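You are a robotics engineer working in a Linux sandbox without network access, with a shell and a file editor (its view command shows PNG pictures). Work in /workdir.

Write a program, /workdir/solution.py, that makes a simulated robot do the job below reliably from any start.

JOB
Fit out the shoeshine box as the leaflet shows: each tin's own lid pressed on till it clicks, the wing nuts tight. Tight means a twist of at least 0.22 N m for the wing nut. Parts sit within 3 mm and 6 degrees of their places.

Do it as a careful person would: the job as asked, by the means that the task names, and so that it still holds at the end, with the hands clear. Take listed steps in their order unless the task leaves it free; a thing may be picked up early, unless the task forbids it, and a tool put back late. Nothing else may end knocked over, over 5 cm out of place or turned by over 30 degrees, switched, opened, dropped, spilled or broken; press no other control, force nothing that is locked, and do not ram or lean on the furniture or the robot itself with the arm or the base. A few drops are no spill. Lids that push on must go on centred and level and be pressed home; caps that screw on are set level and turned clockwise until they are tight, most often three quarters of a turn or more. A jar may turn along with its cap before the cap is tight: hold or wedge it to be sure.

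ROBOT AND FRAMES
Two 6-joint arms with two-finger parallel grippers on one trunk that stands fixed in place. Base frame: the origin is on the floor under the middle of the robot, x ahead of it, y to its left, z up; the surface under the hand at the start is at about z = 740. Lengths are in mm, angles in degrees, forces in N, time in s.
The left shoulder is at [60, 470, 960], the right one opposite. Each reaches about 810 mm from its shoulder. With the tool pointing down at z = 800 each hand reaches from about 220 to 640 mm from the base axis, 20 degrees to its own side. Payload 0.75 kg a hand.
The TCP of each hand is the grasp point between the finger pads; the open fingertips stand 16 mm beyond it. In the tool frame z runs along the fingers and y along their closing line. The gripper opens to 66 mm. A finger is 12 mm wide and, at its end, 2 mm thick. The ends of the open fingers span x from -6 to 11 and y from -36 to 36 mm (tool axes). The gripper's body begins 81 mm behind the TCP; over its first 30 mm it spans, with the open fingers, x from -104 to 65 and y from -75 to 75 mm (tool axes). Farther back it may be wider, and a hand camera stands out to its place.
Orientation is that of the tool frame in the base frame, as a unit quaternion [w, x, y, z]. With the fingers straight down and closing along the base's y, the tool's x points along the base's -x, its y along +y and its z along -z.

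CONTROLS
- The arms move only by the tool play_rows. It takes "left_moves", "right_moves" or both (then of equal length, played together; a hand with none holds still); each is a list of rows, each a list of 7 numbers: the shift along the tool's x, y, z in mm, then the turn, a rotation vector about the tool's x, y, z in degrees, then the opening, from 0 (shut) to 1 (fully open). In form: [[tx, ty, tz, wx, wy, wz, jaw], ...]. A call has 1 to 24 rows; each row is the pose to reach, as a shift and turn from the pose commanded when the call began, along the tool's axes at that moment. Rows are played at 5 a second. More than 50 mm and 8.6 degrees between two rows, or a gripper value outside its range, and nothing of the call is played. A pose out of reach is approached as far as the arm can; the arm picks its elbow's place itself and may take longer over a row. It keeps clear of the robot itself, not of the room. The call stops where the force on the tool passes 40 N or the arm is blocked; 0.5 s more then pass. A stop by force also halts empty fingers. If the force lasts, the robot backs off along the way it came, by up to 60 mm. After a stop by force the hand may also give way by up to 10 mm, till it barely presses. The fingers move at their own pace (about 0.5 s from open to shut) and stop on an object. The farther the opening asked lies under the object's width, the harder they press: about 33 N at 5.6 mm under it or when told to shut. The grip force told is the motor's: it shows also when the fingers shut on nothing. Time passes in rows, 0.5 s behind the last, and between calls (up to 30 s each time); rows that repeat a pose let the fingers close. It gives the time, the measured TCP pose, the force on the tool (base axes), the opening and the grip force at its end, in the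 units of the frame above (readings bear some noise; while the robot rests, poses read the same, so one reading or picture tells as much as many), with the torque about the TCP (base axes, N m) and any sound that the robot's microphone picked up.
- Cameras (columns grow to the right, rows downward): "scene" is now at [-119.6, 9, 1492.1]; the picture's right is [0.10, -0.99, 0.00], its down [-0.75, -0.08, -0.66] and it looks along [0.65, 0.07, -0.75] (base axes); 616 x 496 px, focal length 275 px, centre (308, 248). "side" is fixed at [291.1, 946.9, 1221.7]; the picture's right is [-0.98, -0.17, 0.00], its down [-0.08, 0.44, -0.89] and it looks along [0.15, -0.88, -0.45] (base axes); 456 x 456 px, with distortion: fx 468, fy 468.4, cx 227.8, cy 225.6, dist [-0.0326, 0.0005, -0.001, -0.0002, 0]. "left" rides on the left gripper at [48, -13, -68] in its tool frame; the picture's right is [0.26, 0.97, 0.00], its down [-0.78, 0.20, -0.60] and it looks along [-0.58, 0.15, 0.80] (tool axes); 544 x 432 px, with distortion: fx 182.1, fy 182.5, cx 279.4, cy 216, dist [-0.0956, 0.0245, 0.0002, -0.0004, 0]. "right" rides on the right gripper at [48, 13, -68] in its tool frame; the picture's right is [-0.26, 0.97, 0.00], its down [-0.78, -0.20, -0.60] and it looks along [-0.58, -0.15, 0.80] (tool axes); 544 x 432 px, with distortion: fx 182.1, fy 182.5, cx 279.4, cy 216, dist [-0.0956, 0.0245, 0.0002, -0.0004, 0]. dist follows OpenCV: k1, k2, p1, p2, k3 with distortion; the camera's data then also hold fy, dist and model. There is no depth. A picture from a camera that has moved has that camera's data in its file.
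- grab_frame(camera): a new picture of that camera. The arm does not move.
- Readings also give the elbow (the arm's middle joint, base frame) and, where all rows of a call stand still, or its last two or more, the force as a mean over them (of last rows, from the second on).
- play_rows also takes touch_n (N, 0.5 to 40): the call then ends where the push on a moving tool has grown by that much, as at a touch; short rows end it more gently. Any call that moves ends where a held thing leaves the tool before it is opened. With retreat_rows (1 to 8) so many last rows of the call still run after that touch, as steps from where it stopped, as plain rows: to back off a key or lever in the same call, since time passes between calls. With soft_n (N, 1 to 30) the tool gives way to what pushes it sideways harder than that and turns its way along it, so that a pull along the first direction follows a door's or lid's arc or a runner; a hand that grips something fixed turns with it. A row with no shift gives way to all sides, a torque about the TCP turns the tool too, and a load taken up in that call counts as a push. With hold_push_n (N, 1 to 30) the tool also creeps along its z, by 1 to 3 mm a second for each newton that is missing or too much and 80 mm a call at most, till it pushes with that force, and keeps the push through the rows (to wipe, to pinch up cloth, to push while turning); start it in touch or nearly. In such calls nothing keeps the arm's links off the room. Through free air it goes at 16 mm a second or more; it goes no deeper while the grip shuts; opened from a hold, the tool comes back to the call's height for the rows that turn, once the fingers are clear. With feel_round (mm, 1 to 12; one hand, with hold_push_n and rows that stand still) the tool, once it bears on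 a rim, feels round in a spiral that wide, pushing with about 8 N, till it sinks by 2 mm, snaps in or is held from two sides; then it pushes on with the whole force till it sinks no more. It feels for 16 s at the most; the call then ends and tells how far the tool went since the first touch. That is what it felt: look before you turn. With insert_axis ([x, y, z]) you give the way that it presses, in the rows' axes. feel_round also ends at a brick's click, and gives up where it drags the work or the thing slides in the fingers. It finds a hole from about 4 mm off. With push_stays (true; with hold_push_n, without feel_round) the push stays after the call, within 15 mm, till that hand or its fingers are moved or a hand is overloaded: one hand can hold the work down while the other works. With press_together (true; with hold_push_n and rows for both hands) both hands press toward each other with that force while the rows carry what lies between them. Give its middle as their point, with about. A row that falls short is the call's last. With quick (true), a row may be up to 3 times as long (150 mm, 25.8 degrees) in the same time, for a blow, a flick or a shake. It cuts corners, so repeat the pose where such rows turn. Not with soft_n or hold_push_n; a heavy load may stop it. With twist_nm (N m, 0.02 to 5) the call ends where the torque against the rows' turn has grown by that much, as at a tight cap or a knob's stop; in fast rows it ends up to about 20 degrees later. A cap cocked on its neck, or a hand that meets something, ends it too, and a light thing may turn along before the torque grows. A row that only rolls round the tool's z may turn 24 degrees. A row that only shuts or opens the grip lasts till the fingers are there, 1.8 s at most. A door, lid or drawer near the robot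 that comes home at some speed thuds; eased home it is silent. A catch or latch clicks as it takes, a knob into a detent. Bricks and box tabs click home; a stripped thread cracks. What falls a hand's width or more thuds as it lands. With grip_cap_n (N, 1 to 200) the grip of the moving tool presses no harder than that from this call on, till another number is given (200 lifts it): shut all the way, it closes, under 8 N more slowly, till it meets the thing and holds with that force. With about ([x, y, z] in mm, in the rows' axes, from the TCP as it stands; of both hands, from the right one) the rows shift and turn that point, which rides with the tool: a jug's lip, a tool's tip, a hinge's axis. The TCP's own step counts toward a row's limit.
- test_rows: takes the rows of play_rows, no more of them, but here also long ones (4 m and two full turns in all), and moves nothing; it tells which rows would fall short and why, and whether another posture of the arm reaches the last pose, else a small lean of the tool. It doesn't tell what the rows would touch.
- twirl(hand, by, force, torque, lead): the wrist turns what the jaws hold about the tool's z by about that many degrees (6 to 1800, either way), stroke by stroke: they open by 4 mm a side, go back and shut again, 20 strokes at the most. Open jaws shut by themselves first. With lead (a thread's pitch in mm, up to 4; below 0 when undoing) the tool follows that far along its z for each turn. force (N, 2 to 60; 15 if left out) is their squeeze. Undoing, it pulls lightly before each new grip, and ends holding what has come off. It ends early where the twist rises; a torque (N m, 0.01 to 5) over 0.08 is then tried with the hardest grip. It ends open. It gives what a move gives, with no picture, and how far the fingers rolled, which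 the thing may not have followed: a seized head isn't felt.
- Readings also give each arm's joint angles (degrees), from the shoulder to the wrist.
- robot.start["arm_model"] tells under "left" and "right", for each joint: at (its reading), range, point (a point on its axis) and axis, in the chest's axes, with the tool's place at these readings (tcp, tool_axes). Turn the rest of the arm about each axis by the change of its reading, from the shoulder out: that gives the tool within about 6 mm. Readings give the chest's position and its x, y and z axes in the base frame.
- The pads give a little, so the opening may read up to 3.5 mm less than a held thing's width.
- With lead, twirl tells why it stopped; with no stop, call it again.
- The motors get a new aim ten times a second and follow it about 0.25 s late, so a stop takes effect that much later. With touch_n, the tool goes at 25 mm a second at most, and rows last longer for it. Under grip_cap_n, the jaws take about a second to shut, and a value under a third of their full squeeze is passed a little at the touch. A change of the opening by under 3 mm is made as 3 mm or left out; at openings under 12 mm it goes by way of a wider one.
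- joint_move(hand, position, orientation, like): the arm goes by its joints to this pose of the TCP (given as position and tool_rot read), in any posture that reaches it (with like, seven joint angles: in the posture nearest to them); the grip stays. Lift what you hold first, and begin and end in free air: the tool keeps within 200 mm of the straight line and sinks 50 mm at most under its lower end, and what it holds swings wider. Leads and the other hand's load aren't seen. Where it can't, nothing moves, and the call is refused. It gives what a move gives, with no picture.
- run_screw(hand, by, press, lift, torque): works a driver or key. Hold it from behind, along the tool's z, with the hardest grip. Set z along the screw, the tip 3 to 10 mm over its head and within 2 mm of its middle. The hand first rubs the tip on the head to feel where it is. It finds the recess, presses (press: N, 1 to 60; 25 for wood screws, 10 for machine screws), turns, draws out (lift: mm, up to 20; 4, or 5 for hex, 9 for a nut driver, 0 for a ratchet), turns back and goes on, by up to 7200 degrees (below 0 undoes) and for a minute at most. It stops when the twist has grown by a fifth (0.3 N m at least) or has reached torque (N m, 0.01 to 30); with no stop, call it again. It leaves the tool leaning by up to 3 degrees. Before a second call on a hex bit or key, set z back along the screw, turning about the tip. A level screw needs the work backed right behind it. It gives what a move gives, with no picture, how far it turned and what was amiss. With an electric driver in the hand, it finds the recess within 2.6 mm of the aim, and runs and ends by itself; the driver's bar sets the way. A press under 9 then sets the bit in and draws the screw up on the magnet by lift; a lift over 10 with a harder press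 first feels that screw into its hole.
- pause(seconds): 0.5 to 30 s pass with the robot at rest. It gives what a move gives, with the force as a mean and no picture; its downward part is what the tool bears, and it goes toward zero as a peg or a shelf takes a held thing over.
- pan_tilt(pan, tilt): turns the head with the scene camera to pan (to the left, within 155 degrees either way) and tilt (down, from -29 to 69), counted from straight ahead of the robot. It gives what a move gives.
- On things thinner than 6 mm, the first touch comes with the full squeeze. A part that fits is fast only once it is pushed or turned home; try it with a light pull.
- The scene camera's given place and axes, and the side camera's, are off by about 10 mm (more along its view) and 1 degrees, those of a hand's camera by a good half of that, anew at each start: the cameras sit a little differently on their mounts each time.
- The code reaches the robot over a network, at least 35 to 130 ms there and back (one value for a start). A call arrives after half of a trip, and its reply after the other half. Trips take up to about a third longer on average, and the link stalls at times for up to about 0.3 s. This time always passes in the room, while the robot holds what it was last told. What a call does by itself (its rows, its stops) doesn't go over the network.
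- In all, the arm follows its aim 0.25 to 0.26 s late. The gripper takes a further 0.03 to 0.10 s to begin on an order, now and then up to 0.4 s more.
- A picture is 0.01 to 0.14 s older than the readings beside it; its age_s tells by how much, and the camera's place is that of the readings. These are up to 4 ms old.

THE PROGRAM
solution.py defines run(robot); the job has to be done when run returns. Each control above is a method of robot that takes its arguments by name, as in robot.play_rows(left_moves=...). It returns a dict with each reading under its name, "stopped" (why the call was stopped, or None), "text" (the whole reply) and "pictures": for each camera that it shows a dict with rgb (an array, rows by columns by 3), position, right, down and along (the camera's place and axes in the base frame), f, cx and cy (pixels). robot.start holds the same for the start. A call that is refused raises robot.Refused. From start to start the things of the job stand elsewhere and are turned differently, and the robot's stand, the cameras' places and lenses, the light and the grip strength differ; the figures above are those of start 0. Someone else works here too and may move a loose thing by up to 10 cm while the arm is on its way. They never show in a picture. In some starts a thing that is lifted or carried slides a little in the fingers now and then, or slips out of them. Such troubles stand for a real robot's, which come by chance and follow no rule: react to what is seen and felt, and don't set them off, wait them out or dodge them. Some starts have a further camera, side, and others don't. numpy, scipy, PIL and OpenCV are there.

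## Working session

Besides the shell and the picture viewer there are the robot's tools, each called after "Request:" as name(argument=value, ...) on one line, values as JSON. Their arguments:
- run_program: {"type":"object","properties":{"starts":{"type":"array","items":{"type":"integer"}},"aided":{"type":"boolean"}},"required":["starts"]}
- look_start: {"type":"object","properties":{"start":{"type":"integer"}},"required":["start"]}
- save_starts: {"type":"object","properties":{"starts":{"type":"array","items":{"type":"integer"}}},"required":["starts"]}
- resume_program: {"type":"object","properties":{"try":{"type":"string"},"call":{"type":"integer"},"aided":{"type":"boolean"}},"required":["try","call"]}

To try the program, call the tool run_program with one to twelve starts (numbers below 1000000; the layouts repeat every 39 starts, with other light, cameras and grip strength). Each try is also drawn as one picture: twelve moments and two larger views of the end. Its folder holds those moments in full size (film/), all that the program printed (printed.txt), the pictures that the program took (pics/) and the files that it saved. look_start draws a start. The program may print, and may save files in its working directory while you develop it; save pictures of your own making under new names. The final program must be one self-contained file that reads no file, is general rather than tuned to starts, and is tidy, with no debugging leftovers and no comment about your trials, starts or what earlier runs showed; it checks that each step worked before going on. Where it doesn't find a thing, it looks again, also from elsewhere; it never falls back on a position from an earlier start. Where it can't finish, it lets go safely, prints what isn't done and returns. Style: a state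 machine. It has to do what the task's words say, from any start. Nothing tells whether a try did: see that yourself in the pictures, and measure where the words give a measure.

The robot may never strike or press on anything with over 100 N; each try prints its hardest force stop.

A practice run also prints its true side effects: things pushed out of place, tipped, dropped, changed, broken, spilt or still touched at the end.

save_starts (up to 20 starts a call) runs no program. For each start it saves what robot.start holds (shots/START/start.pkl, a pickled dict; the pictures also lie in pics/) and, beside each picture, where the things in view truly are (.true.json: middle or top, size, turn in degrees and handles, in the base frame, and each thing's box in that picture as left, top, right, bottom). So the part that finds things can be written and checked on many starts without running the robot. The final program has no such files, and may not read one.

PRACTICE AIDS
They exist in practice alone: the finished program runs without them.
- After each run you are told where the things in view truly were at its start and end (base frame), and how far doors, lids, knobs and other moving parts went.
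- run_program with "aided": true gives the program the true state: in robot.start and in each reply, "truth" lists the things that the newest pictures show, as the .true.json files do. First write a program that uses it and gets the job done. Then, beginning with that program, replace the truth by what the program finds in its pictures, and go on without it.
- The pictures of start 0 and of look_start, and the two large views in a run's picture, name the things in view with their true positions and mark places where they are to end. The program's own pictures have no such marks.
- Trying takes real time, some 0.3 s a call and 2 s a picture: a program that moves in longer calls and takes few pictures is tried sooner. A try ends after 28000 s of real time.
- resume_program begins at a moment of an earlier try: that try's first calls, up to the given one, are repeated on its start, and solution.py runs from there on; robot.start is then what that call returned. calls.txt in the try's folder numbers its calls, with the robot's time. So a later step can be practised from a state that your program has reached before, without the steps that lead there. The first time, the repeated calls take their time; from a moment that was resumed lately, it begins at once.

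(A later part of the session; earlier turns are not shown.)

```bash
cd /workdir && cat src/f_plan.py
```

```text
# ---------------------------------------------------------------- choosing grasps and ways

SHUT = 0.0
HAND_MARGIN, ARM_MARGIN, TRAVEL_MARGIN = 2.0, 15.0, 14.0


def leaning(heading, lean):
    """The tool pointing down, then swung by lean about its closing line toward the heading."""
    return rz(heading) @ ry(-lean) @ DOWN


class Grasp(collections.namedtuple("Grasp", "tool width wide loose cost", defaults=[SHUT] * 4)):
    """A pose of the tool in a thing's frame, with the thing's width there and the openings to come and to go."""


def lifted(tool, height):
    """The tool drawn back upward, square to its closing line."""
    return shifted(tool, height * unit(EZ - tool[:3, 1] * tool[2, 1]))


def pinches(point, width, play, cost=0.0, most=45, rise=0.0, cant=0.0, yaw=0.0, slack=3.0):
    """Grasps at a point of an upright thing, with the tool swung about its closing line by up to most."""
    return [Grasp(pose(point, rx(cant)) @ pose(EZ * rise * abs(lean), leaning(yaw, lean)) @ pose(-PINCH), width,
                  min(FULL_OPENING, width + play), width + slack, cost + min((lean / 22) ** 2, 2 + abs(lean) / 15))
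            for lean in range(-most, most + 1, 5)]


def wing_pinches(rest):
    """Grasps of a lying nut by the tips of its wings, with the fingertips on the ground."""
    lying = resting("nut", *rest)
    grasps = [grasp._replace(tool=shifted(grasp.tool, 4.4 * EX * grasp.tool[0, 2])) for yaw in (0, 180)
              for grasp in pinches((at(lying, EZ * 14.5)[0], 0, 2.2), 35.5, 16, most=25, rise=0.08, yaw=yaw)]
    return [grasp._replace(tool=inv(lying) @ grasp.tool, cost=20 * (grasp.tool[0, 2] + 0.36) ** 2 + 2 * (grasp.tool[0, 0] < 0)) for grasp in grasps]


GRASPS = {
    "long": [grasp for x in (0, -25, 25) for z, cost in ((23, 0), (28, 8)) for grasp in pinches((x, 0, z), 4, 14, cost + abs(x) / 15)],
    "short": [grasp for x in (-20, 20) for z, cost in ((23, 0), (28, 8)) for grasp in pinches((x, 0, z), 4, 14, cost)],
    "tin": pinches((0, 0, 18), 54.4, 12),
    "lid": pinches((0, 0, 4.2), 57.6, 12, rise=0.04),
    "bottle": pinches((0, 0, 70), 27.5, 20, most=60, slack=5),
    "dauber": pinches((0, 0, 64), 21, 24, most=60, slack=10),
    "bar": pinches((0, 0, 6.5), 54, 12),
    "nut": [grasp for yaw in (0, -15, 15, -30, 30) for grasp in pinches((0, 0, 4), 16.5, 14, (yaw / 15) ** 2, rise=0.055, yaw=yaw)],
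    "pad": [grasp for x in (0, -25, 25, -45, 45)
            for z, cant in ((17, 0), (19.5, 0), (17, -7), (17, 7), (14, -14), (14, 14), (14, -22), (14, 22), (14, -30), (14, 30))
            for grasp in pinches((x, 0, z), 56, 10, (z > 17) + 0.42 * abs(cant) + (x / 22) ** 2, cant=cant)],
}
RESCUES = {
    **{kind: [grasp for x in xs for yaw in (0, 180)
              for grasp in pinches((x, -0.2, 18), 36, 16, cost=abs(x) / 30, most=35, rise=0.07, cant=90, yaw=yaw)]
       for kind, xs in (("long", (-70, 70, -110, 110)), ("short", (-45, 45, -60, 60)))},
    "tin": pinches((0, 0, 6), 55.3, 12, cant=180) + pinches((0, 3, 7), 55.3, 12, cant=90, yaw=90) + pinches((0, 3, 7), 55.3, 12, cant=90, yaw=-90),
    "lid": pinches((0, 0, 6), 57.6, 12, rise=0.04, cant=180),
    "bottle": [grasp for yaw in (-90, 90) for grasp in pinches((0, 4, 38), 38.6, 20, cant=90, yaw=yaw, slack=5)],
    "dauber": [grasp for y, cant, yaw in ((2.5, 90, -90), (2.5, 90, 90), (0, 180, 0))
               for grasp in pinches((0, y, 40), 11.2, 20, cant=cant, yaw=yaw, slack=10)],
    "bar": [grasp for x in (-70, 70) for yaw in (0, 180) for grasp in pinches((x, 0, 8), 16, 16, cant=90, yaw=yaw)],
    "nut": [grasp for rest in RESTS["nut"] for grasp in wing_pinches(rest)],
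    "pad": [grasp for x in (-25, 25) for yaw in (0, 180) for grasp in
            pinches((x, 0, 18), 56, 10, cant=180, yaw=yaw) + pinches((x, 0, 18), 12.5, 16, cant=90, yaw=yaw)],
}
TWINS = {kind: [flat(0, 0, 0, yaw) for yaw in range(0, 360, 5 if kind in ROUND_KINDS else 180)] for kind in GRASPS}
Stance = collections.namedtuple("Stance", "cost twin tool drop", defaults=[0])
Plan = collections.namedtuple("Plan", "cost arm grasp pick place goal")
Shove = collections.namedtuple("Shove", "arm tool stroke")
MEETING_ROOM = ((330, -120, 920), (520, 120, 1060))


class Goal:
    """Where a thing is to go: a pose on the table or in another thing, and the heights it may be let go from."""

    def __init__(self, parent, local, drops=(0,), grasps=None):
        self.parent, self.local, self.drops, self.grasps = parent, local, drops, grasps

    @property
    def T(self):
        return self.parent.T @ self.local if self.parent else self.local

    def admits(self, thing):
        """Whether a thing may be brought here as it lies in the hand."""
        return not self.grasps or any(grasp.tool[:3, 2] @ thing.local[2, :3] > 0.99 for grasp in self.grasps)


def headroom(thing, T):
    """How high a thing at T is over the table."""
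    return at(T, thing.shape.points)[:, 2].min() - TABLE_Z


def strain(q):
    """How awkward a posture is: near the end of the reach, of a joint's range, or with a straight wrist."""
    short = vec(58 - q[2], 35 - q[4], q[4] - 105, abs(q[5]) - 135, abs(q[3]) - 70) / vec(9, 10, 6, 14, 20)
    return float((np.maximum(short, 0) ** 2).sum())


class Planner:
    """Finds grasps and ways on which an arm and its load touch nothing."""

    def __init__(self, cell):
        self.cell = cell

    def obstacles(self, arm, but=(), other_arm=True):
        found = [(t.shape, t.T, 0.0) for t in self.cell.things if t.known and t.parent is not arm and t not in but]
        found += [(shape, T, 8.0) for shape, T in self.cell.other(arm).bodies() if other_arm]
        return found + [(TRUNK_SHAPE, np.eye(4), 10.0)]

    @staticmethod
    def clearance(arm, q, opening, obstacles, enough, load=None):
        """The least gap, up to enough, between the arm at the readings q and the table or an obstacle."""
        bodies = [body + (margin,) for body, margin in zip(arm.bodies(q, opening), (0, HAND_MARGIN, ARM_MARGIN))]
        if load:
            bodies.append((load.shape, bodies[0][1] @ load.local, 0))
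        for shape, T, margin in bodies:
            enough = min(enough, (shape.points @ T[2, :3]).min() + T[2, 3] - TABLE_Z - margin + 2 * (margin == 0))
            for other, place, more in obstacles:
                if enough < 0:
                    return enough
                enough = gap_between(shape, T, other, place, enough + margin + more) - margin - more
        return enough

    @staticmethod
    def stances(arm, grasp, place, twins):
        """The twins of a thing at place with which the arm reaches a grasp and above it, the easiest first."""
        found = []
        for twin in twins:
            tool = place @ twin @ grasp.tool
            q = arm.joints(tool) if tool[2, 2] < -0.4 else None
            above = None if q is None else arm.joints(raised(tool, 60 if tool[2, 3] < TABLE_Z + 140 else 30))
            if above is not None and abs(above - q).max() < 60:
                found.append(Stance(max(strain(q), strain(above)), twin, tool))
        return sorted(found, key=lambda stance: stance.cost)

    def best_stance(self, arm, stances, opening, obstacles, bound, wanted, drops=(0,)):
        """Of some stances the cheapest under bound, counting gaps under wanted and the height to let go from."""
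        best = None
        for stance in stances:
            for drop in drops:
                cost, q = stance.cost + 0.6 * (drop - drops[0]), arm.joints(raised(stance.tool, drop))
                if cost >= bound or q is None:
                    break
                gap = self.clearance(arm, q, opening, obstacles, wanted)
                for height in (25, 50):
                    above = arm.joints(lifted(stance.tool, drop + height))
                    if gap > 0.3 and above is not None:
                        gap = self.clearance(arm, above, opening, obstacles, gap)
                cost += 8 * (1 - gap / wanted) ** 2
                if gap > 0.3 and cost < bound:
                    bound, best = cost, Stance(cost, stance.twin, stance.tool, drop)
                if gap < -0.6 * (drops[-1] - drop) - 3:
                    break
        return best

    def placing(self, arm, thing, grasp, goal, bound=25.0):
        """The best stance to let a thing go at a goal."""
        stances = self.stances(arm, grasp, goal.T, TWINS["tin" if thing.kind == "nut" else thing.kind]) if bound > 0 else []
        return self.best_stance(arm, stances, grasp.loose, self.obstacles(arm, [thing]), bound, 3.0, goal.drops)

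    def choose(self, arm, thing, goal=None, bound=25.0):
        """The best way to take a thing and bring it to a goal, or just to take it; or None."""
        obstacles, best = self.obstacles(arm, [thing]), None
        grasps = goal and goal.grasps or GRASPS[thing.kind]
        if thing.fallen:
            grasps = RESCUES[thing.kind] + grasps * bool(goal)
        for grasp in sorted(grasps, key=lambda g: g.cost):
            if thing.kind in DISCS and headroom(thing, thing.T) > 3:
                grasp = grasp._replace(wide=grasp.width + 5)
            picks = self.stances(arm, grasp, thing.T, TWINS[thing.kind]) if grasp.cost < bound else []
            if not picks:
                continue
            cost, place = grasp.cost, None
            if goal is not None:
                place = self.placing(arm, thing, grasp, goal, bound - cost - picks[0].cost)
                if place is None:
                    continue
                cost += place.cost
            pick = self.best_stance(arm, picks, grasp.wide, obstacles, bound - cost, 4.0)
            if pick is not None:
                bound = cost + pick.cost
                best = Plan(bound, arm, grasp, pick, place, goal)
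        return best

    def takeovers(self, giver, taker, thing, goal):
        """Grasps for one hand on a thing that the other holds, as (cost, grasp, twin), the best for a goal first."""
        hold, found = inv(thing.local), []
        for grasp in GRASPS[thing.kind]:
            place = goal and self.placing(taker, thing, grasp, goal)
            for twin in TWINS[thing.kind][::3 if thing.kind in ROUND_KINDS else 1]:
                tool = twin @ grasp.tool
                if -0.97 < tool[:3, 2] @ hold[:3, 2] < 0.7:
                    gap = min(gap_between(a, hold, b, tool, 14) for a in (fingers_shape(round(giver.width + 8)), HAND_SHAPE)
                              for b in (fingers_shape(round(grasp.wide)), HAND_SHAPE))
                    found += [(grasp.cost + (place.cost if place else 15) - gap / 2, grasp, twin)] * (gap > 5)
        return sorted(found, key=lambda entry: entry[0])

    def meeting(self, thing, goal):
        """A plan for the other hand to take the held thing over in the air; its goal is the thing's pose there. Or None."""
        giver, taker, hold, plans = thing.parent, self.cell.other(thing.parent), inv(thing.local), []
        for cost, grasp, twin in self.takeovers(giver, taker, thing, goal)[:20]:
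            tool = twin @ grasp.tool
            axes = (tool[:3, 2] + hold[:3, 2], tool[:3, 2] - hold[:3, 2])
            level = Rotation.align_vectors((-EZ, SIDE[taker.hand] * EY), [unit(axis) for axis in axes])[0].as_matrix()
            for _ in range(60):
                T = pose(RANDOM.uniform(*MEETING_ROOM), turn(RANDOM.normal(0, 18, 3)) @ level) @ pose(-thing.shape.middle)
                qs = [arm.joints(T @ part @ pose((0, 0, -back))) for arm, part in ((giver, hold), (taker, tool)) for back in (0, 60)]
                if not any(q is None for q in qs):
                    plans.append(Plan(cost + max(map(strain, qs)), taker, grasp, Stance(0, twin, T @ tool), None, Goal(None, T)))
        for plan in sorted(plans, key=lambda plan: plan.cost)[:200]:
            q, still = giver.joints(plan.goal.T @ hold), self.obstacles(giver)
            forearm = giver.bodies(q)[2] + (8.0,)
            if (self.clearance(giver, q, giver.width, still, 21, thing) > 20 and
                    self.clearance(taker, taker.joints(plan.pick.tool), plan.grasp.wide, self.obstacles(taker, [thing], False) + [forearm], 16) > 15):
                return plan
        return None

    def bedding(self, arm):
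        """A tool pose that lays the held thing on a free spot, handy to take again; a nut so that it tips onto its foot."""
        thing, found = arm.held, []
        for x, y, heading, lean in RANDOM.uniform((300, -550, -180, -55), (650, 550, 180, 55), (8000, 4)):
            tool = pose(R=leaning(heading, lean))
            T = tool @ thing.local
            middle, lowest = at(T, thing.shape.middle), at(T, thing.shape.points)[:, 2].min()
            tool = shifted(tool, vec(x - middle[0], y - middle[1], TABLE_Z - lowest))
            q = arm.joints(raised(tool, 4))
            if q is not None and arm.joints(raised(tool, 60)) is not None:
                cost = (middle[2] - lowest) / 2 + 2 * T[:3, 2] @ unit(tool[:3, 3] - SHOULDER[arm.hand])
                found.append((strain(q) + (tilt_of(T) / 4 - 20 if thing.kind == "nut" and tilt_of(T) < 38 else cost), tool, q))
        obstacles = [(shape, T, more + 20 * (shape is not SHAPES["table"])) for shape, T, more in self.obstacles(arm)]
        free = (entry for entry in sorted(found, key=lambda entry: entry[0]) if self.clearance(arm, entry[2], arm.grasp.wide, obstacles, 5, thing) > 4)

        def effort(entry):
            with thing.imagined(None, entry[1] @ thing.local):
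                plan = self.choose(arm, thing) if thing.fallen else None
                return entry[0] + (plan.cost if plan else 20 * thing.fallen)
        return min(itertools.islice(free, 10), key=effort, default=(0, None))[1]

    def poke(self, arm, point, obstacles, bound=25.0):
        """The best stance for the shut fingertips at a point (base frame), or None."""
        best = None
        for lean in sorted(range(-55, 56, 5), key=abs):
            tip = vec(2.4 - 5 * np.sign(lean), 0, 16)
            grasp = Grasp(pose(R=leaning(0, lean)) @ pose(-tip), cost=(lean / 15) ** 2)
            stances = [stance._replace(cost=stance.cost + grasp.cost)
                       for stance in self.stances(arm, grasp, pose(point), TWINS["tin"][::2] if grasp.cost < bound else ())]
            best = self.best_stance(arm, stances, SHUT, obstacles, bound, 4.0) or best
            bound = best.cost if best else bound
        return best

    def shove(self, thing, way):
        """How the shut fingertips best push a thing along way, or None. A round one may be pushed aslant."""
        points, best, bound = at(thing.T, thing.shape.points), None, 30.0
        moved = [thing] + [t for t in self.cell.things if t.kind == "tin" and thing.kind == "lid"]
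        swings = (0, -20, 20, -40, 40, -60, 60) if thing.parent else (0,)
        for swing, room, arm in itertools.product(swings, (7, 11, 17), self.cell.arms.values()):
            back, heading, cost = rz(swing) @ unit(-way), rz(swing / 2) @ unit(way), (swing / 20) ** 2 + room / 10
            along = np.where(abs((points - thing.middle) @ np.cross(back, EZ)) < 10, (points - thing.middle) @ back, 0)
            start = np.r_[(thing.middle + back * (along.max() + room))[:2], max(TABLE_Z + 0.5, points[along > along.max() - 6, 2].max() - 7)]
            obstacles = self.obstacles(arm) + [(shape, shifted(T, -heading * (room + norm(way)) * share), more)
                                               for shape, T, more in self.obstacles(arm, moved) for share in (0.5, 1)]
            if stance := self.poke(arm, start, obstacles, bound - cost):
                strokes = (heading * length for length in np.arange(norm(way), norm(way) + 25))
                stroke = next((stroke for stroke in strokes if gap_between(
                    fingers_shape(0), shifted(stance.tool, stroke), thing.shape, shifted(thing.T, way), 1) < 0.5), None)
                if stroke is not None and arm.joints(shifted(stance.tool, stroke)) is not None:
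                    best, bound = Shove(arm, stance.tool, stroke + 3 * heading), cost + stance.cost
        return best

    def vantage(self, point, eyes):
        """An empty hand and a free pose from which it sees a point well, from another side than these eyes did."""
        working = [(shape, T) for arm in self.cell.arms.values() if arm.held for shape, T in arm.bodies()]
        screens = [(shape, inv(T)) for shape, T in working + [(t.shape, t.T) for t in self.cell.things if t.known]
                   if shape.distance(at(inv(T), point)[None], 1) > 0.5]
        lowest = TABLE_Z + max([min(2 * t.shape.radius, 100) + 25 for t in self.cell.things if not t.known] + [0])
        found = []
        for arm in [arm for arm in self.cell.arms.values() if not arm.held]:
            away = point - SHOULDER[arm.hand]
            obstacles = self.obstacles(arm) + [(shape, raised(T, by), 0.0) for shape, T in working for by in (-50, 50)]
            for heading, lean, roll, far in RANDOM.uniform((-90, -30, -90, 60), (90, 70, 90, 220), (250, 4)):
                T = pose(point, leaning(math.degrees(math.atan2(away[1], away[0])) + heading, lean) @ rz(roll)) @ pose((-15, 0, -far))
                q, eye = arm.joints(T), at(T, arm.camera.local[:3, 3])
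                if q is not None and T[2, 3] > lowest:
                    hidden = any(shape.hides(at(back, eye), at(back, point)[None], 2)[0] for shape, back in screens)
                    alike = max([unit(eye - point) @ unit(other - point) - 0.7 for other in eyes] + [0])
                    found.append((strain(q) + far / 30 + 5 * hidden + 25 * alike - 2 * unit(eye - point)[2], arm, T, q, obstacles))
        for _, arm, T, q, obstacles in sorted(found, key=lambda entry: entry[0]):
            if self.clearance(arm, q, FULL_OPENING, obstacles, 21) > 20:
                return arm, T
        raise Trouble("no hand gets a look there")

    def sweep(self, arm, start, end):
        """Joint readings from start to end, so close that each step fits in a row."""
        poses = [arm.tool_at(start + (end - start) * share) for share in np.linspace(0, 1, 9)]
        steps = [unstep(inv(a) @ b) for a, b in zip(poses, poses[1:])]
        count = math.ceil(8 * max(max(norm(d[:3]) / 32, norm(d[3:]) / 5.8) for d in steps) + 1e-6)
        return [start + (end - start) * (k + 1) / count for k in range(count)]

    def way(self, arm, T, opening, room=TRAVEL_MARGIN):
        """A free path to the tool pose T: up as far as needed, across, and down. None if there is none."""
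        obstacles, load, ends = self.obstacles(arm), arm.held, (arm.T, T)
        gaps = [self.clearance(arm, q, opening, obstacles, room, load) for q in (arm.q, arm.joints(T))]

        def free(q):
            here = arm.tool_at(q)
            margin = min(room, *(gap - 2 + room / 120 * norm(unstep(inv(end) @ here) * vec(1, 1, 1, 2, 2, 2))
                                 for gap, end in zip(gaps, ends)))
            return self.clearance(arm, q, opening, obstacles, margin + 1, load) > margin

        def leg(end, height, freedom):
            rise = max(0.0, height - end[2, 3])
            inward = unit((SHOULDER[arm.hand] - end[:3, 3]) * vec(1, 1, 0))
            off = unit(EZ + freedom * vec(*RANDOM.normal(0, 0.8, 2), 0)) * RANDOM.uniform(10, 70)
            bend = shifted(end, off if freedom else EZ * rise)
            aside = freedom * (inward * RANDOM.uniform(0, 120) + vec(*RANDOM.normal(0, 25, 2), 0))
            swing = freedom * (np.cross(EZ, inward) * RANDOM.uniform(0, 20) + EZ * RANDOM.normal(0, 15))
            top = pose(bend[:3, 3] + EZ * max(0.0, height - bend[2, 3]) + aside, turn(swing) @ end[:3, :3])
            parts = [arm.line(bend, 24, end) if rise or freedom else [], arm.line(top, 24, bend) if freedom else []]
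            if None not in parts and all(free(q) for q in (parts[0] + parts[1])[::-1]):
                return [arm.joints(end)] + parts[0] + parts[1]
            return None

        for freedom, tries in ((0, 1), (0.5, 4), (1, 8)):
            for height in np.repeat(np.arange(min(end[2, 3] for end in ends), TABLE_Z + 360, 25), tries):
                up = leg(ends[0], height, freedom * RANDOM.integers(2))
                down = up and leg(ends[1], height, freedom * RANDOM.integers(2))
                across = down and self.sweep(arm, arm.q if len(up) == 1 else up[-1], down[-1])
                if across and all(free(across[k]) for k in RANDOM.permutation(len(across))):
                    return up[1:] + across + down[-2::-1]
        return self.way(arm, T, opening, room / 2) if room > 5 else None

    def travel(self, arm, T, opening=None):
        opening = arm.opening if opening is None else opening
        path = None if arm.joints(T) is None else self.way(arm, T, max(opening, arm.width))
        if path is None:
            raise Trouble(f"the {arm.hand} arm has no free way")
        if opening > arm.width + 3:
            obstacles = self.obstacles(arm)
            room = next((k for k, q in enumerate([arm.q] + path[:-1]) if self.clearance(arm, q, opening, obstacles, 7) > 6), 0)
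            if room:
                arm.follow(path[:room])
            path = path[room:]
        arm.follow(path, opening)
```

```bash
cd /workdir && cat src/g_find.py
```

```text
# ---------------------------------------------------------------- keeping track of the things

SURVEY = (((300, 330, 990), -10, -20, -50), ((310, 420, 1000), -5, 5, 0), ((500, 480, 1000), 0, 20, -30),
          ((470, 370, 1000), -10, 30, 0), ((420, 170, 1000), -40, 25, 35), ((330, 90, 960), -55, 12, -15))
LANDMARKS = ("box", "bar", "leaflet")
RACK_SLOTS = [flat(0, y, 6) for y in (42, 0, -42)]
LEAST_VOTE = {"leaflet": 0.0, "long": 0.0, "short": 0.0, "bottle": 0.1, "tin": 0.08, "lid": 0.08}
LEAST_SCORE = {"nut": 0.61, "lid": 0.58, "tin": 0.58, "bottle": 0.58, "dauber": 0.6, "pad": 0.62}
LEDGES = TABLE_Z + vec(0, DECK_Z, 29, 46)
LYING, WOBBLY, PROPPED = (3, 3, 0.7, 2, 2, 5), (6, 6, 5, 14, 5, 4), (5, 5, 5, 10, 10, 10)


def vantages(arm, variety=0.0):
    """Poses from which a hand sees its half of the table."""
    s = -SIDE[arm.hand]
    return [pose(vec(x, s * y, z) + variety * RANDOM.uniform(-40, 40, 3) * vec(1, 1.5, 0.5),
                 leaning(s * heading + variety * RANDOM.uniform(-20, 20), lean) @ rz(-s * roll))
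            for (x, y, z), heading, lean, roll in SURVEY]


def nearest_first(views, T):
    return sorted(views, key=lambda view: norm((view.frame().T - T)[:3, 3]))


class Finder:
    """Looks for things by their colours, and makes sure of them by their edges."""

    def __init__(self, cell):
        self.cell, self.table, self.ghosts = cell, cell.add("table", "table"), []

    def room_for(self, thing, near=None):
        """A test of where a thing may stand: on the table, in no other thing, and close to near if given."""
        others = [t for t in self.cell.things if t.known and t not in (thing, self.table) and not t.parent
                  and {t.kind, thing.kind} != {"pad", "rest"}]
        margin = 0.4 * skin_of(thing.kind, thing.colour).width

        def allowed(spots):
            on = at(inv(self.table.T if self.table.known else flat(580, 0, TABLE_Z)), spots)
            free = (abs(on[:, 1]) < TABLE_HALF[1] - 15) & (on[:, 0] > 5 - TABLE_HALF[0]) & (on[:, 0] < 190)
            for other in others:
                on = at(inv(other.T), spots)[:, :2]
                if other.kind in ROUND_KINDS:
                    free &= np.linalg.norm(on, axis=1) > other.shape.high[0] + margin
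                else:
                    free &= ((on < other.shape.low[:2] - margin) | (on > other.shape.high[:2] + margin)).any(1)
            for ghost in self.ghosts if thing.kind == "nut" else ():
                free &= np.linalg.norm(spots - ghost, axis=1) > 15
            return free if near is None else free & (np.linalg.norm(spots[:, :2] - near[:2], axis=1) < 170)
        return allowed

    def edge_score(self, thing, T, views, deviations):
        """How well a thing at about T would lie on the edges in some views. Nothing is taken in."""
        thing.put(None, T, *deviations)
        fits = [fit for fit in (self.cell.measure(view, thing, take=False) for view in views) if fit]
        thing.local = None
        amounts = [min(fit.amount, 80) for fit in fits]
        return (sum(fit.score * amount for fit, amount in zip(fits, amounts)) + 0.55 * 20) / (sum(amounts) + 20)

    def candidates(self, thing, sights, near):
        """Poses where a thing may be, with their votes."""
        skin, rack = skin_of(thing.kind, thing.colour), self.cell.first("rack")
        if thing.kind in DIVIDERS:
            dividers = [t for t in self.cell.things if t.kind in DIVIDERS and t.known]
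            slots = [rack.T @ slot for slot in RACK_SLOTS if rack.known]
            slots = [T for T in slots if all(norm((T - t.T)[:3, 3]) > 20 for t in dividers)]
            return [(poll(sights, skin, np.r_[T[:3, 3], yaw_of(T)][None])[0], T) for T in slots]
        found = seek(sights, skin, self.room_for(thing, near), [TABLE_Z + 5 * (thing.kind == "pad")])
        if thing.kind == "pad":
            found += seek(sights, skin_of("pad", None, TIPPED), self.room_for(thing, near), count=3)
            found = [(vote, *self.rate(thing, None, T, WOBBLY, [sight.view for sight in sights])) for vote, T in found]
            found = [(vote + min(0, score - 0.95) + min(0, headroom(thing, T) + 3) / 20, T) for vote, score, T in found]
        return [(vote, T @ flat(0, 0, 0, yaw)) for vote, T in found for yaw in (0, 180)[:1 + (thing.kind == "box")]]

    def find(self, things, sights, near=None):
        """Look for things that may be taken for one another, and share the places out among them."""
        views, places, rated = [sight.view for sight in sights], [], {}
        for looks, thing in {(t.kind, t.colour): t for t in things}.items():
            doubt = self.doubt(thing, len(views) == 1 and thing.kind in LANDMARKS)
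            for vote, T in self.candidates(thing, sights, near):
                score = self.edge_score(thing, T, views, doubt)
                if vote > LEAST_VOTE.get(thing.kind, 0.15) and score > LEAST_SCORE.get(thing.kind, 0.52):
                    places += [T] * all(norm((T - place)[:2, 3]) > 30 for place in places)
                    key = looks, int(np.argmin([norm((T - place)[:2, 3]) for place in places]))
                    rated[key] = max(rated.get(key, (0,)), (vote + 2 * score, T, doubt), key=lambda entry: entry[0])
        table = [[rated.get(((t.kind, t.colour), k), (0,)) for k in range(len(places))] for t in things]
        merits = np.array([[max(0, entry[0] - 1.0) for entry in row] for row in table])
        pairs = [pair for pair in zip(*linear_sum_assignment(merits, maximize=True)) if merits[pair]]
        for row, column in pairs:
            thing, (_, T, doubt) = things[row], table[row][column]
            thing.put(None, T, *doubt)
            for view in nearest_first(views, T):
                self.cell.measure(view, thing)
            for sight in sights:
                sight.cover(thing.shape, inv(sight.eye) @ thing.T, 2.5)

    @staticmethod
    def doubt(thing, wide=False):
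        """How far a thing may be from where its colours put it."""
        if thing.kind == "pad":
            return 3, 3, 2, 4, 2, 2
        shift, yaw = (20, 3) if wide else (3, 15) if thing.kind == "nut" else (3, 2)
        return shift, shift, FLAT, FLAT, FLAT, FLAT if thing.kind in ROUND_KINDS else yaw

    def sights(self, views):
        sights = [Sight(view, self.cell.screens(view)) for view in views]
        return [sight for sight in sights if sight.usable]

    def find_all(self, things, views, near=None):
        """Look for those things that are not known, in this order; tins and lids are told apart together."""
        sights = self.sights(views) if not all(thing.known for thing in things) else []
        for thing in things if sights else []:
            kinds = DISCS if thing.kind in DISCS else (thing.kind,)
            for _ in range(2):
                if not thing.known:
                    self.find([t for t in things if t.kind in kinds and not t.known], sights, near)

    def take_bearings(self, views):
        """Find the large things, and by them the errors of cameras and arms, anew till all the views agree."""
        head, box, bar = views[0], self.cell.first("box"), self.cell.first("bar")
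        for least in (0.93, 0.92, 0.9, 0.88, 0.85, 0.8, 0):
            self.cell.forget()
            self.find_all([box, bar], [head])
            if not box.known:
                continue
            for view in views[1:]:
                self.cell.measure_fingers(view)
            amounts = {view: len(seen_pieces(view, box.shape, inv(view.frame().T) @ box.T)[0]) for view in views[1:]}
            self.follow_up(sorted(amounts, key=amounts.get, reverse=True), [box, bar])
            self.find_all([self.cell.first("leaflet")], [head])
            doubt = (14, 35, FLAT, FLAT, FLAT, 1)
            places = [flat(x, 0, TABLE_Z) for x in range(550, 720, 20)]
            self.table.put(None, max(places, key=lambda T: self.edge_score(self.table, T, views, doubt)), *doubt)
            self.follow_up(views, [self.table])
            if min(self.agreement([view for view in views if view.arm is arm], things)
                   for arm in (None, *self.cell.arms.values()) for things in ([box, bar], [self.table])) >= least:
                return

    def agreement(self, views, things):
        """How well some things lie on the edges in some views, as a share of what is usual."""
        fits = [(fit, USUAL_SCORE.get(t.kind, 0.75)) for view in views for t in things
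                if t.known and (fit := self.cell.measure(view, t, take=False))]
        return (sum(fit.amount * fit.score / usual for fit, usual in fits) + 4) / (sum(fit.amount for fit, _ in fits) + 5)

    def rate(self, thing, parent, local, doubt, views):
        """How well a thing at about this pose agrees with some views together, and the pose at which it does."""
        results, views = [], nearest_first(views, parent.T @ local if parent else local)
        for first in [view for view in views if view.arm][:3] or views:
            with self.cell.filter.trial():
                thing.put(parent, local, *doubt)
                self.follow_up(sorted(views, key=lambda view: view is not first), [thing])
                results.append((self.agreement(views, [thing]), thing.local))
        return max(results, key=lambda result: result[0])

    def postures(self, thing, sights, near):
        """Poses (vote, pose, doubt) of a thing that may have fallen: on the table, or also on and against others near a point."""
        def close(spots):
            return np.linalg.norm(spots[:, :2] - near[:2], axis=1) < 190

        found = [(vote, T, self.doubt(thing)) for vote, T in self.candidates(thing, sights, None)]
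        if thing.kind in DIVIDERS:
            found = [(0.4, T, LEANING) for _, T, _ in found]
        for rest in RESTS[thing.kind]:
            found += [entry + (LYING,) for entry in seek(sights, skin_of(thing.kind, thing.colour, rest), self.room_for(thing))]
        tilts = [(tilt, 90 * (thing.kind not in ROUND_KINDS)) for tilt in range(0, 181, 30)]
        for rest in [] if near is None else [UPRIGHT] + RESTS["nut"] if thing.kind == "nut" else tilts:
            skin, heights = skin_of(thing.kind, thing.colour, rest), np.r_[LEDGES, [near[2]] * (rest[0] == 0)]
            found += [entry + (PROPPED,) for entry in seek(sights, skin, close, heights, 3)]
        found = [entry for entry in sorted(found, key=lambda entry: -entry[0])[:12] if entry[0] > -0.1]
        box = self.cell.first("box")
        if near is not None and thing.kind in DISCS and box.known:
            floors = [box.T @ flat(x, y, DECK_Z) for x in (-POCKET_X, 0, POCKET_X) for y in (-ROW_Y, ROW_Y)]
            floors += [t.T @ flat(0, 0, LID_SEAT + 6) for t in self.cell.things if t.kind == "tin" and t.known and t.seated]
            found += [(0.1, T @ resting(thing.kind, tilt, 0), PROPPED) for T in floors if close(T[None, :3, 3]) for tilt in (0, 180)]
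        return found

    def locate(self, thing, views, last=None, propped=False):
        """The pose, however a thing lies, that agrees best with the colours and edges in some views: (merit, pose, doubt)."""
        others = [(t.shape, t.T) for t in self.cell.things if t.known and t is not self.table]
        deck = [(DECK_SHAPE, T) for shape, T in others if shape is SHAPES["box"]]

        def gap(T, solids):
            return min([gap_between(thing.shape, T, *solid, 3) for solid in solids] + [headroom(thing, T)])

        best = (0.0, None, None)
        for vote, T, doubt in self.postures(thing, self.sights(views), last if propped else None):
            score, T = self.rate(thing, None, T, doubt, views)
            caps = thing.kind == "lid" and tilt_of(T) < 40
            solids = [other for other in others if not (caps and other[0] is SHAPES["tin"])]
            merit = score - 0.1 * (thing.kind in DISCS and tilt_of(T) > 90) + min(vote, 0.5) / 2 + min(0, gap(T, solids) + 2) / 20
            merit -= (doubt is PROPPED) * (0.06 + 0.2 * (gap(raised(T, -7), others + deck) > -1))
            merit -= 0 if last is None else min(0.1, norm((T[:3, 3] - last)[:2]) / 2000)
            best = max(best, (merit, T, doubt), key=lambda entry: entry[0])
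        return best

    def turn_over(self, thing, views):
        """A fallen divider, a tin and a lid look much the same either way up: set right which way it is."""
        ways = sorted((thing.T, thing.T @ pose(EZ * thing.shape.high[2], rx(180))), key=tilt_of)
        (up, upright), (down, overturned) = (self.rate(thing, None, way, LYING, views) for way in ways)
        if tilt_of(ways[0]) < 45:
            best = overturned if up < min(0.92, down - 0.12) else upright
        else:
            best = overturned if down + 0.02 * np.sign(ways[1][:3, 2] @ thing.T[:3, 2]) > up else upright
        if best[:3, 2] @ thing.T[:3, 2] < 0:
            thing.put(None, best, *LYING)
            self.follow_up(views, [thing])

    def look_round(self, fallen, views):
        """What has fallen may have knocked its neighbours: follow them up, and give up those that don't show."""
        for thing in self.cell.things:
            if thing.known and not thing.parent and thing.kind in GRASPS and thing is not fallen:
                if gap_between(thing.shape, thing.T, fallen.shape, fallen.T, 100) < 100:
                    doubts = thing.doubts + [LEANING] * (thing.kind in DIVIDERS and not thing.fallen)
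                    fits = [fit for view in views if view.arm and (fit := self.cell.measure(view, thing, doubts=doubts))]
                    if len(fits) > 1 and not any(fit.good for fit in fits):
                        thing.lose()

    def follow_up(self, views, things):
        """Take in how some things lie in some views; what does not fit at first may fit after the rest."""
        pairs = [(view, thing) for view in views for thing in things if thing.known]
        for _ in range(2):
            pairs = [pair for pair in pairs if (fit := self.cell.measure(*pair)) and not fit.good]

    def confirm(self, thing, view):
        """Make sure of a standing thing that did not show well: look for it round its last place."""
        thing.lose()
        self.find_all([thing], [view], thing.last[:3, 3])
        if thing.known and not ((fit := self.cell.measure(view, thing, take=False)) and fit.good):
            thing.local = None
        return thing.known

    def refresh(self):
        """Look over the table from the head: notice what is no longer where it was, and find what has not been seen."""
        view, box = self.cell.picture(), self.cell.first("box")
        loose = [t for t in self.cell.things if t.known and not t.parent and t.kind in GRASPS and not t.fallen]
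        sight = Sight(view, self.cell.screens(view, loose))
        fit = self.cell.measure(view, box, False, box.doubts) if box.known else None
        if fit and fit.good and norm(unstep(inv(box.T) @ view.frame().T @ fit.T) * vec(1, 1, 0, 0, 0, 3)) > 5:
            self.cell.measure(view, box, doubts=box.doubts[1:])
        elif not (fit and fit.good):
            box.local = None
        for thing in loose:
            place = np.r_[thing.T[:3, 3], yaw_of(thing.T)][None]
            vote, share = sight.agreement(skin_of(thing.kind, thing.colour), place, 80)
            if share[0] > 0.4 and vote[0] < 0:
                fit = self.cell.measure(view, thing, take=False)
                if fit and not fit.good:
                    thing.lose()
        self.find_all([t for t in self.cell.things if t.local is None and not t.lost], [view])
```

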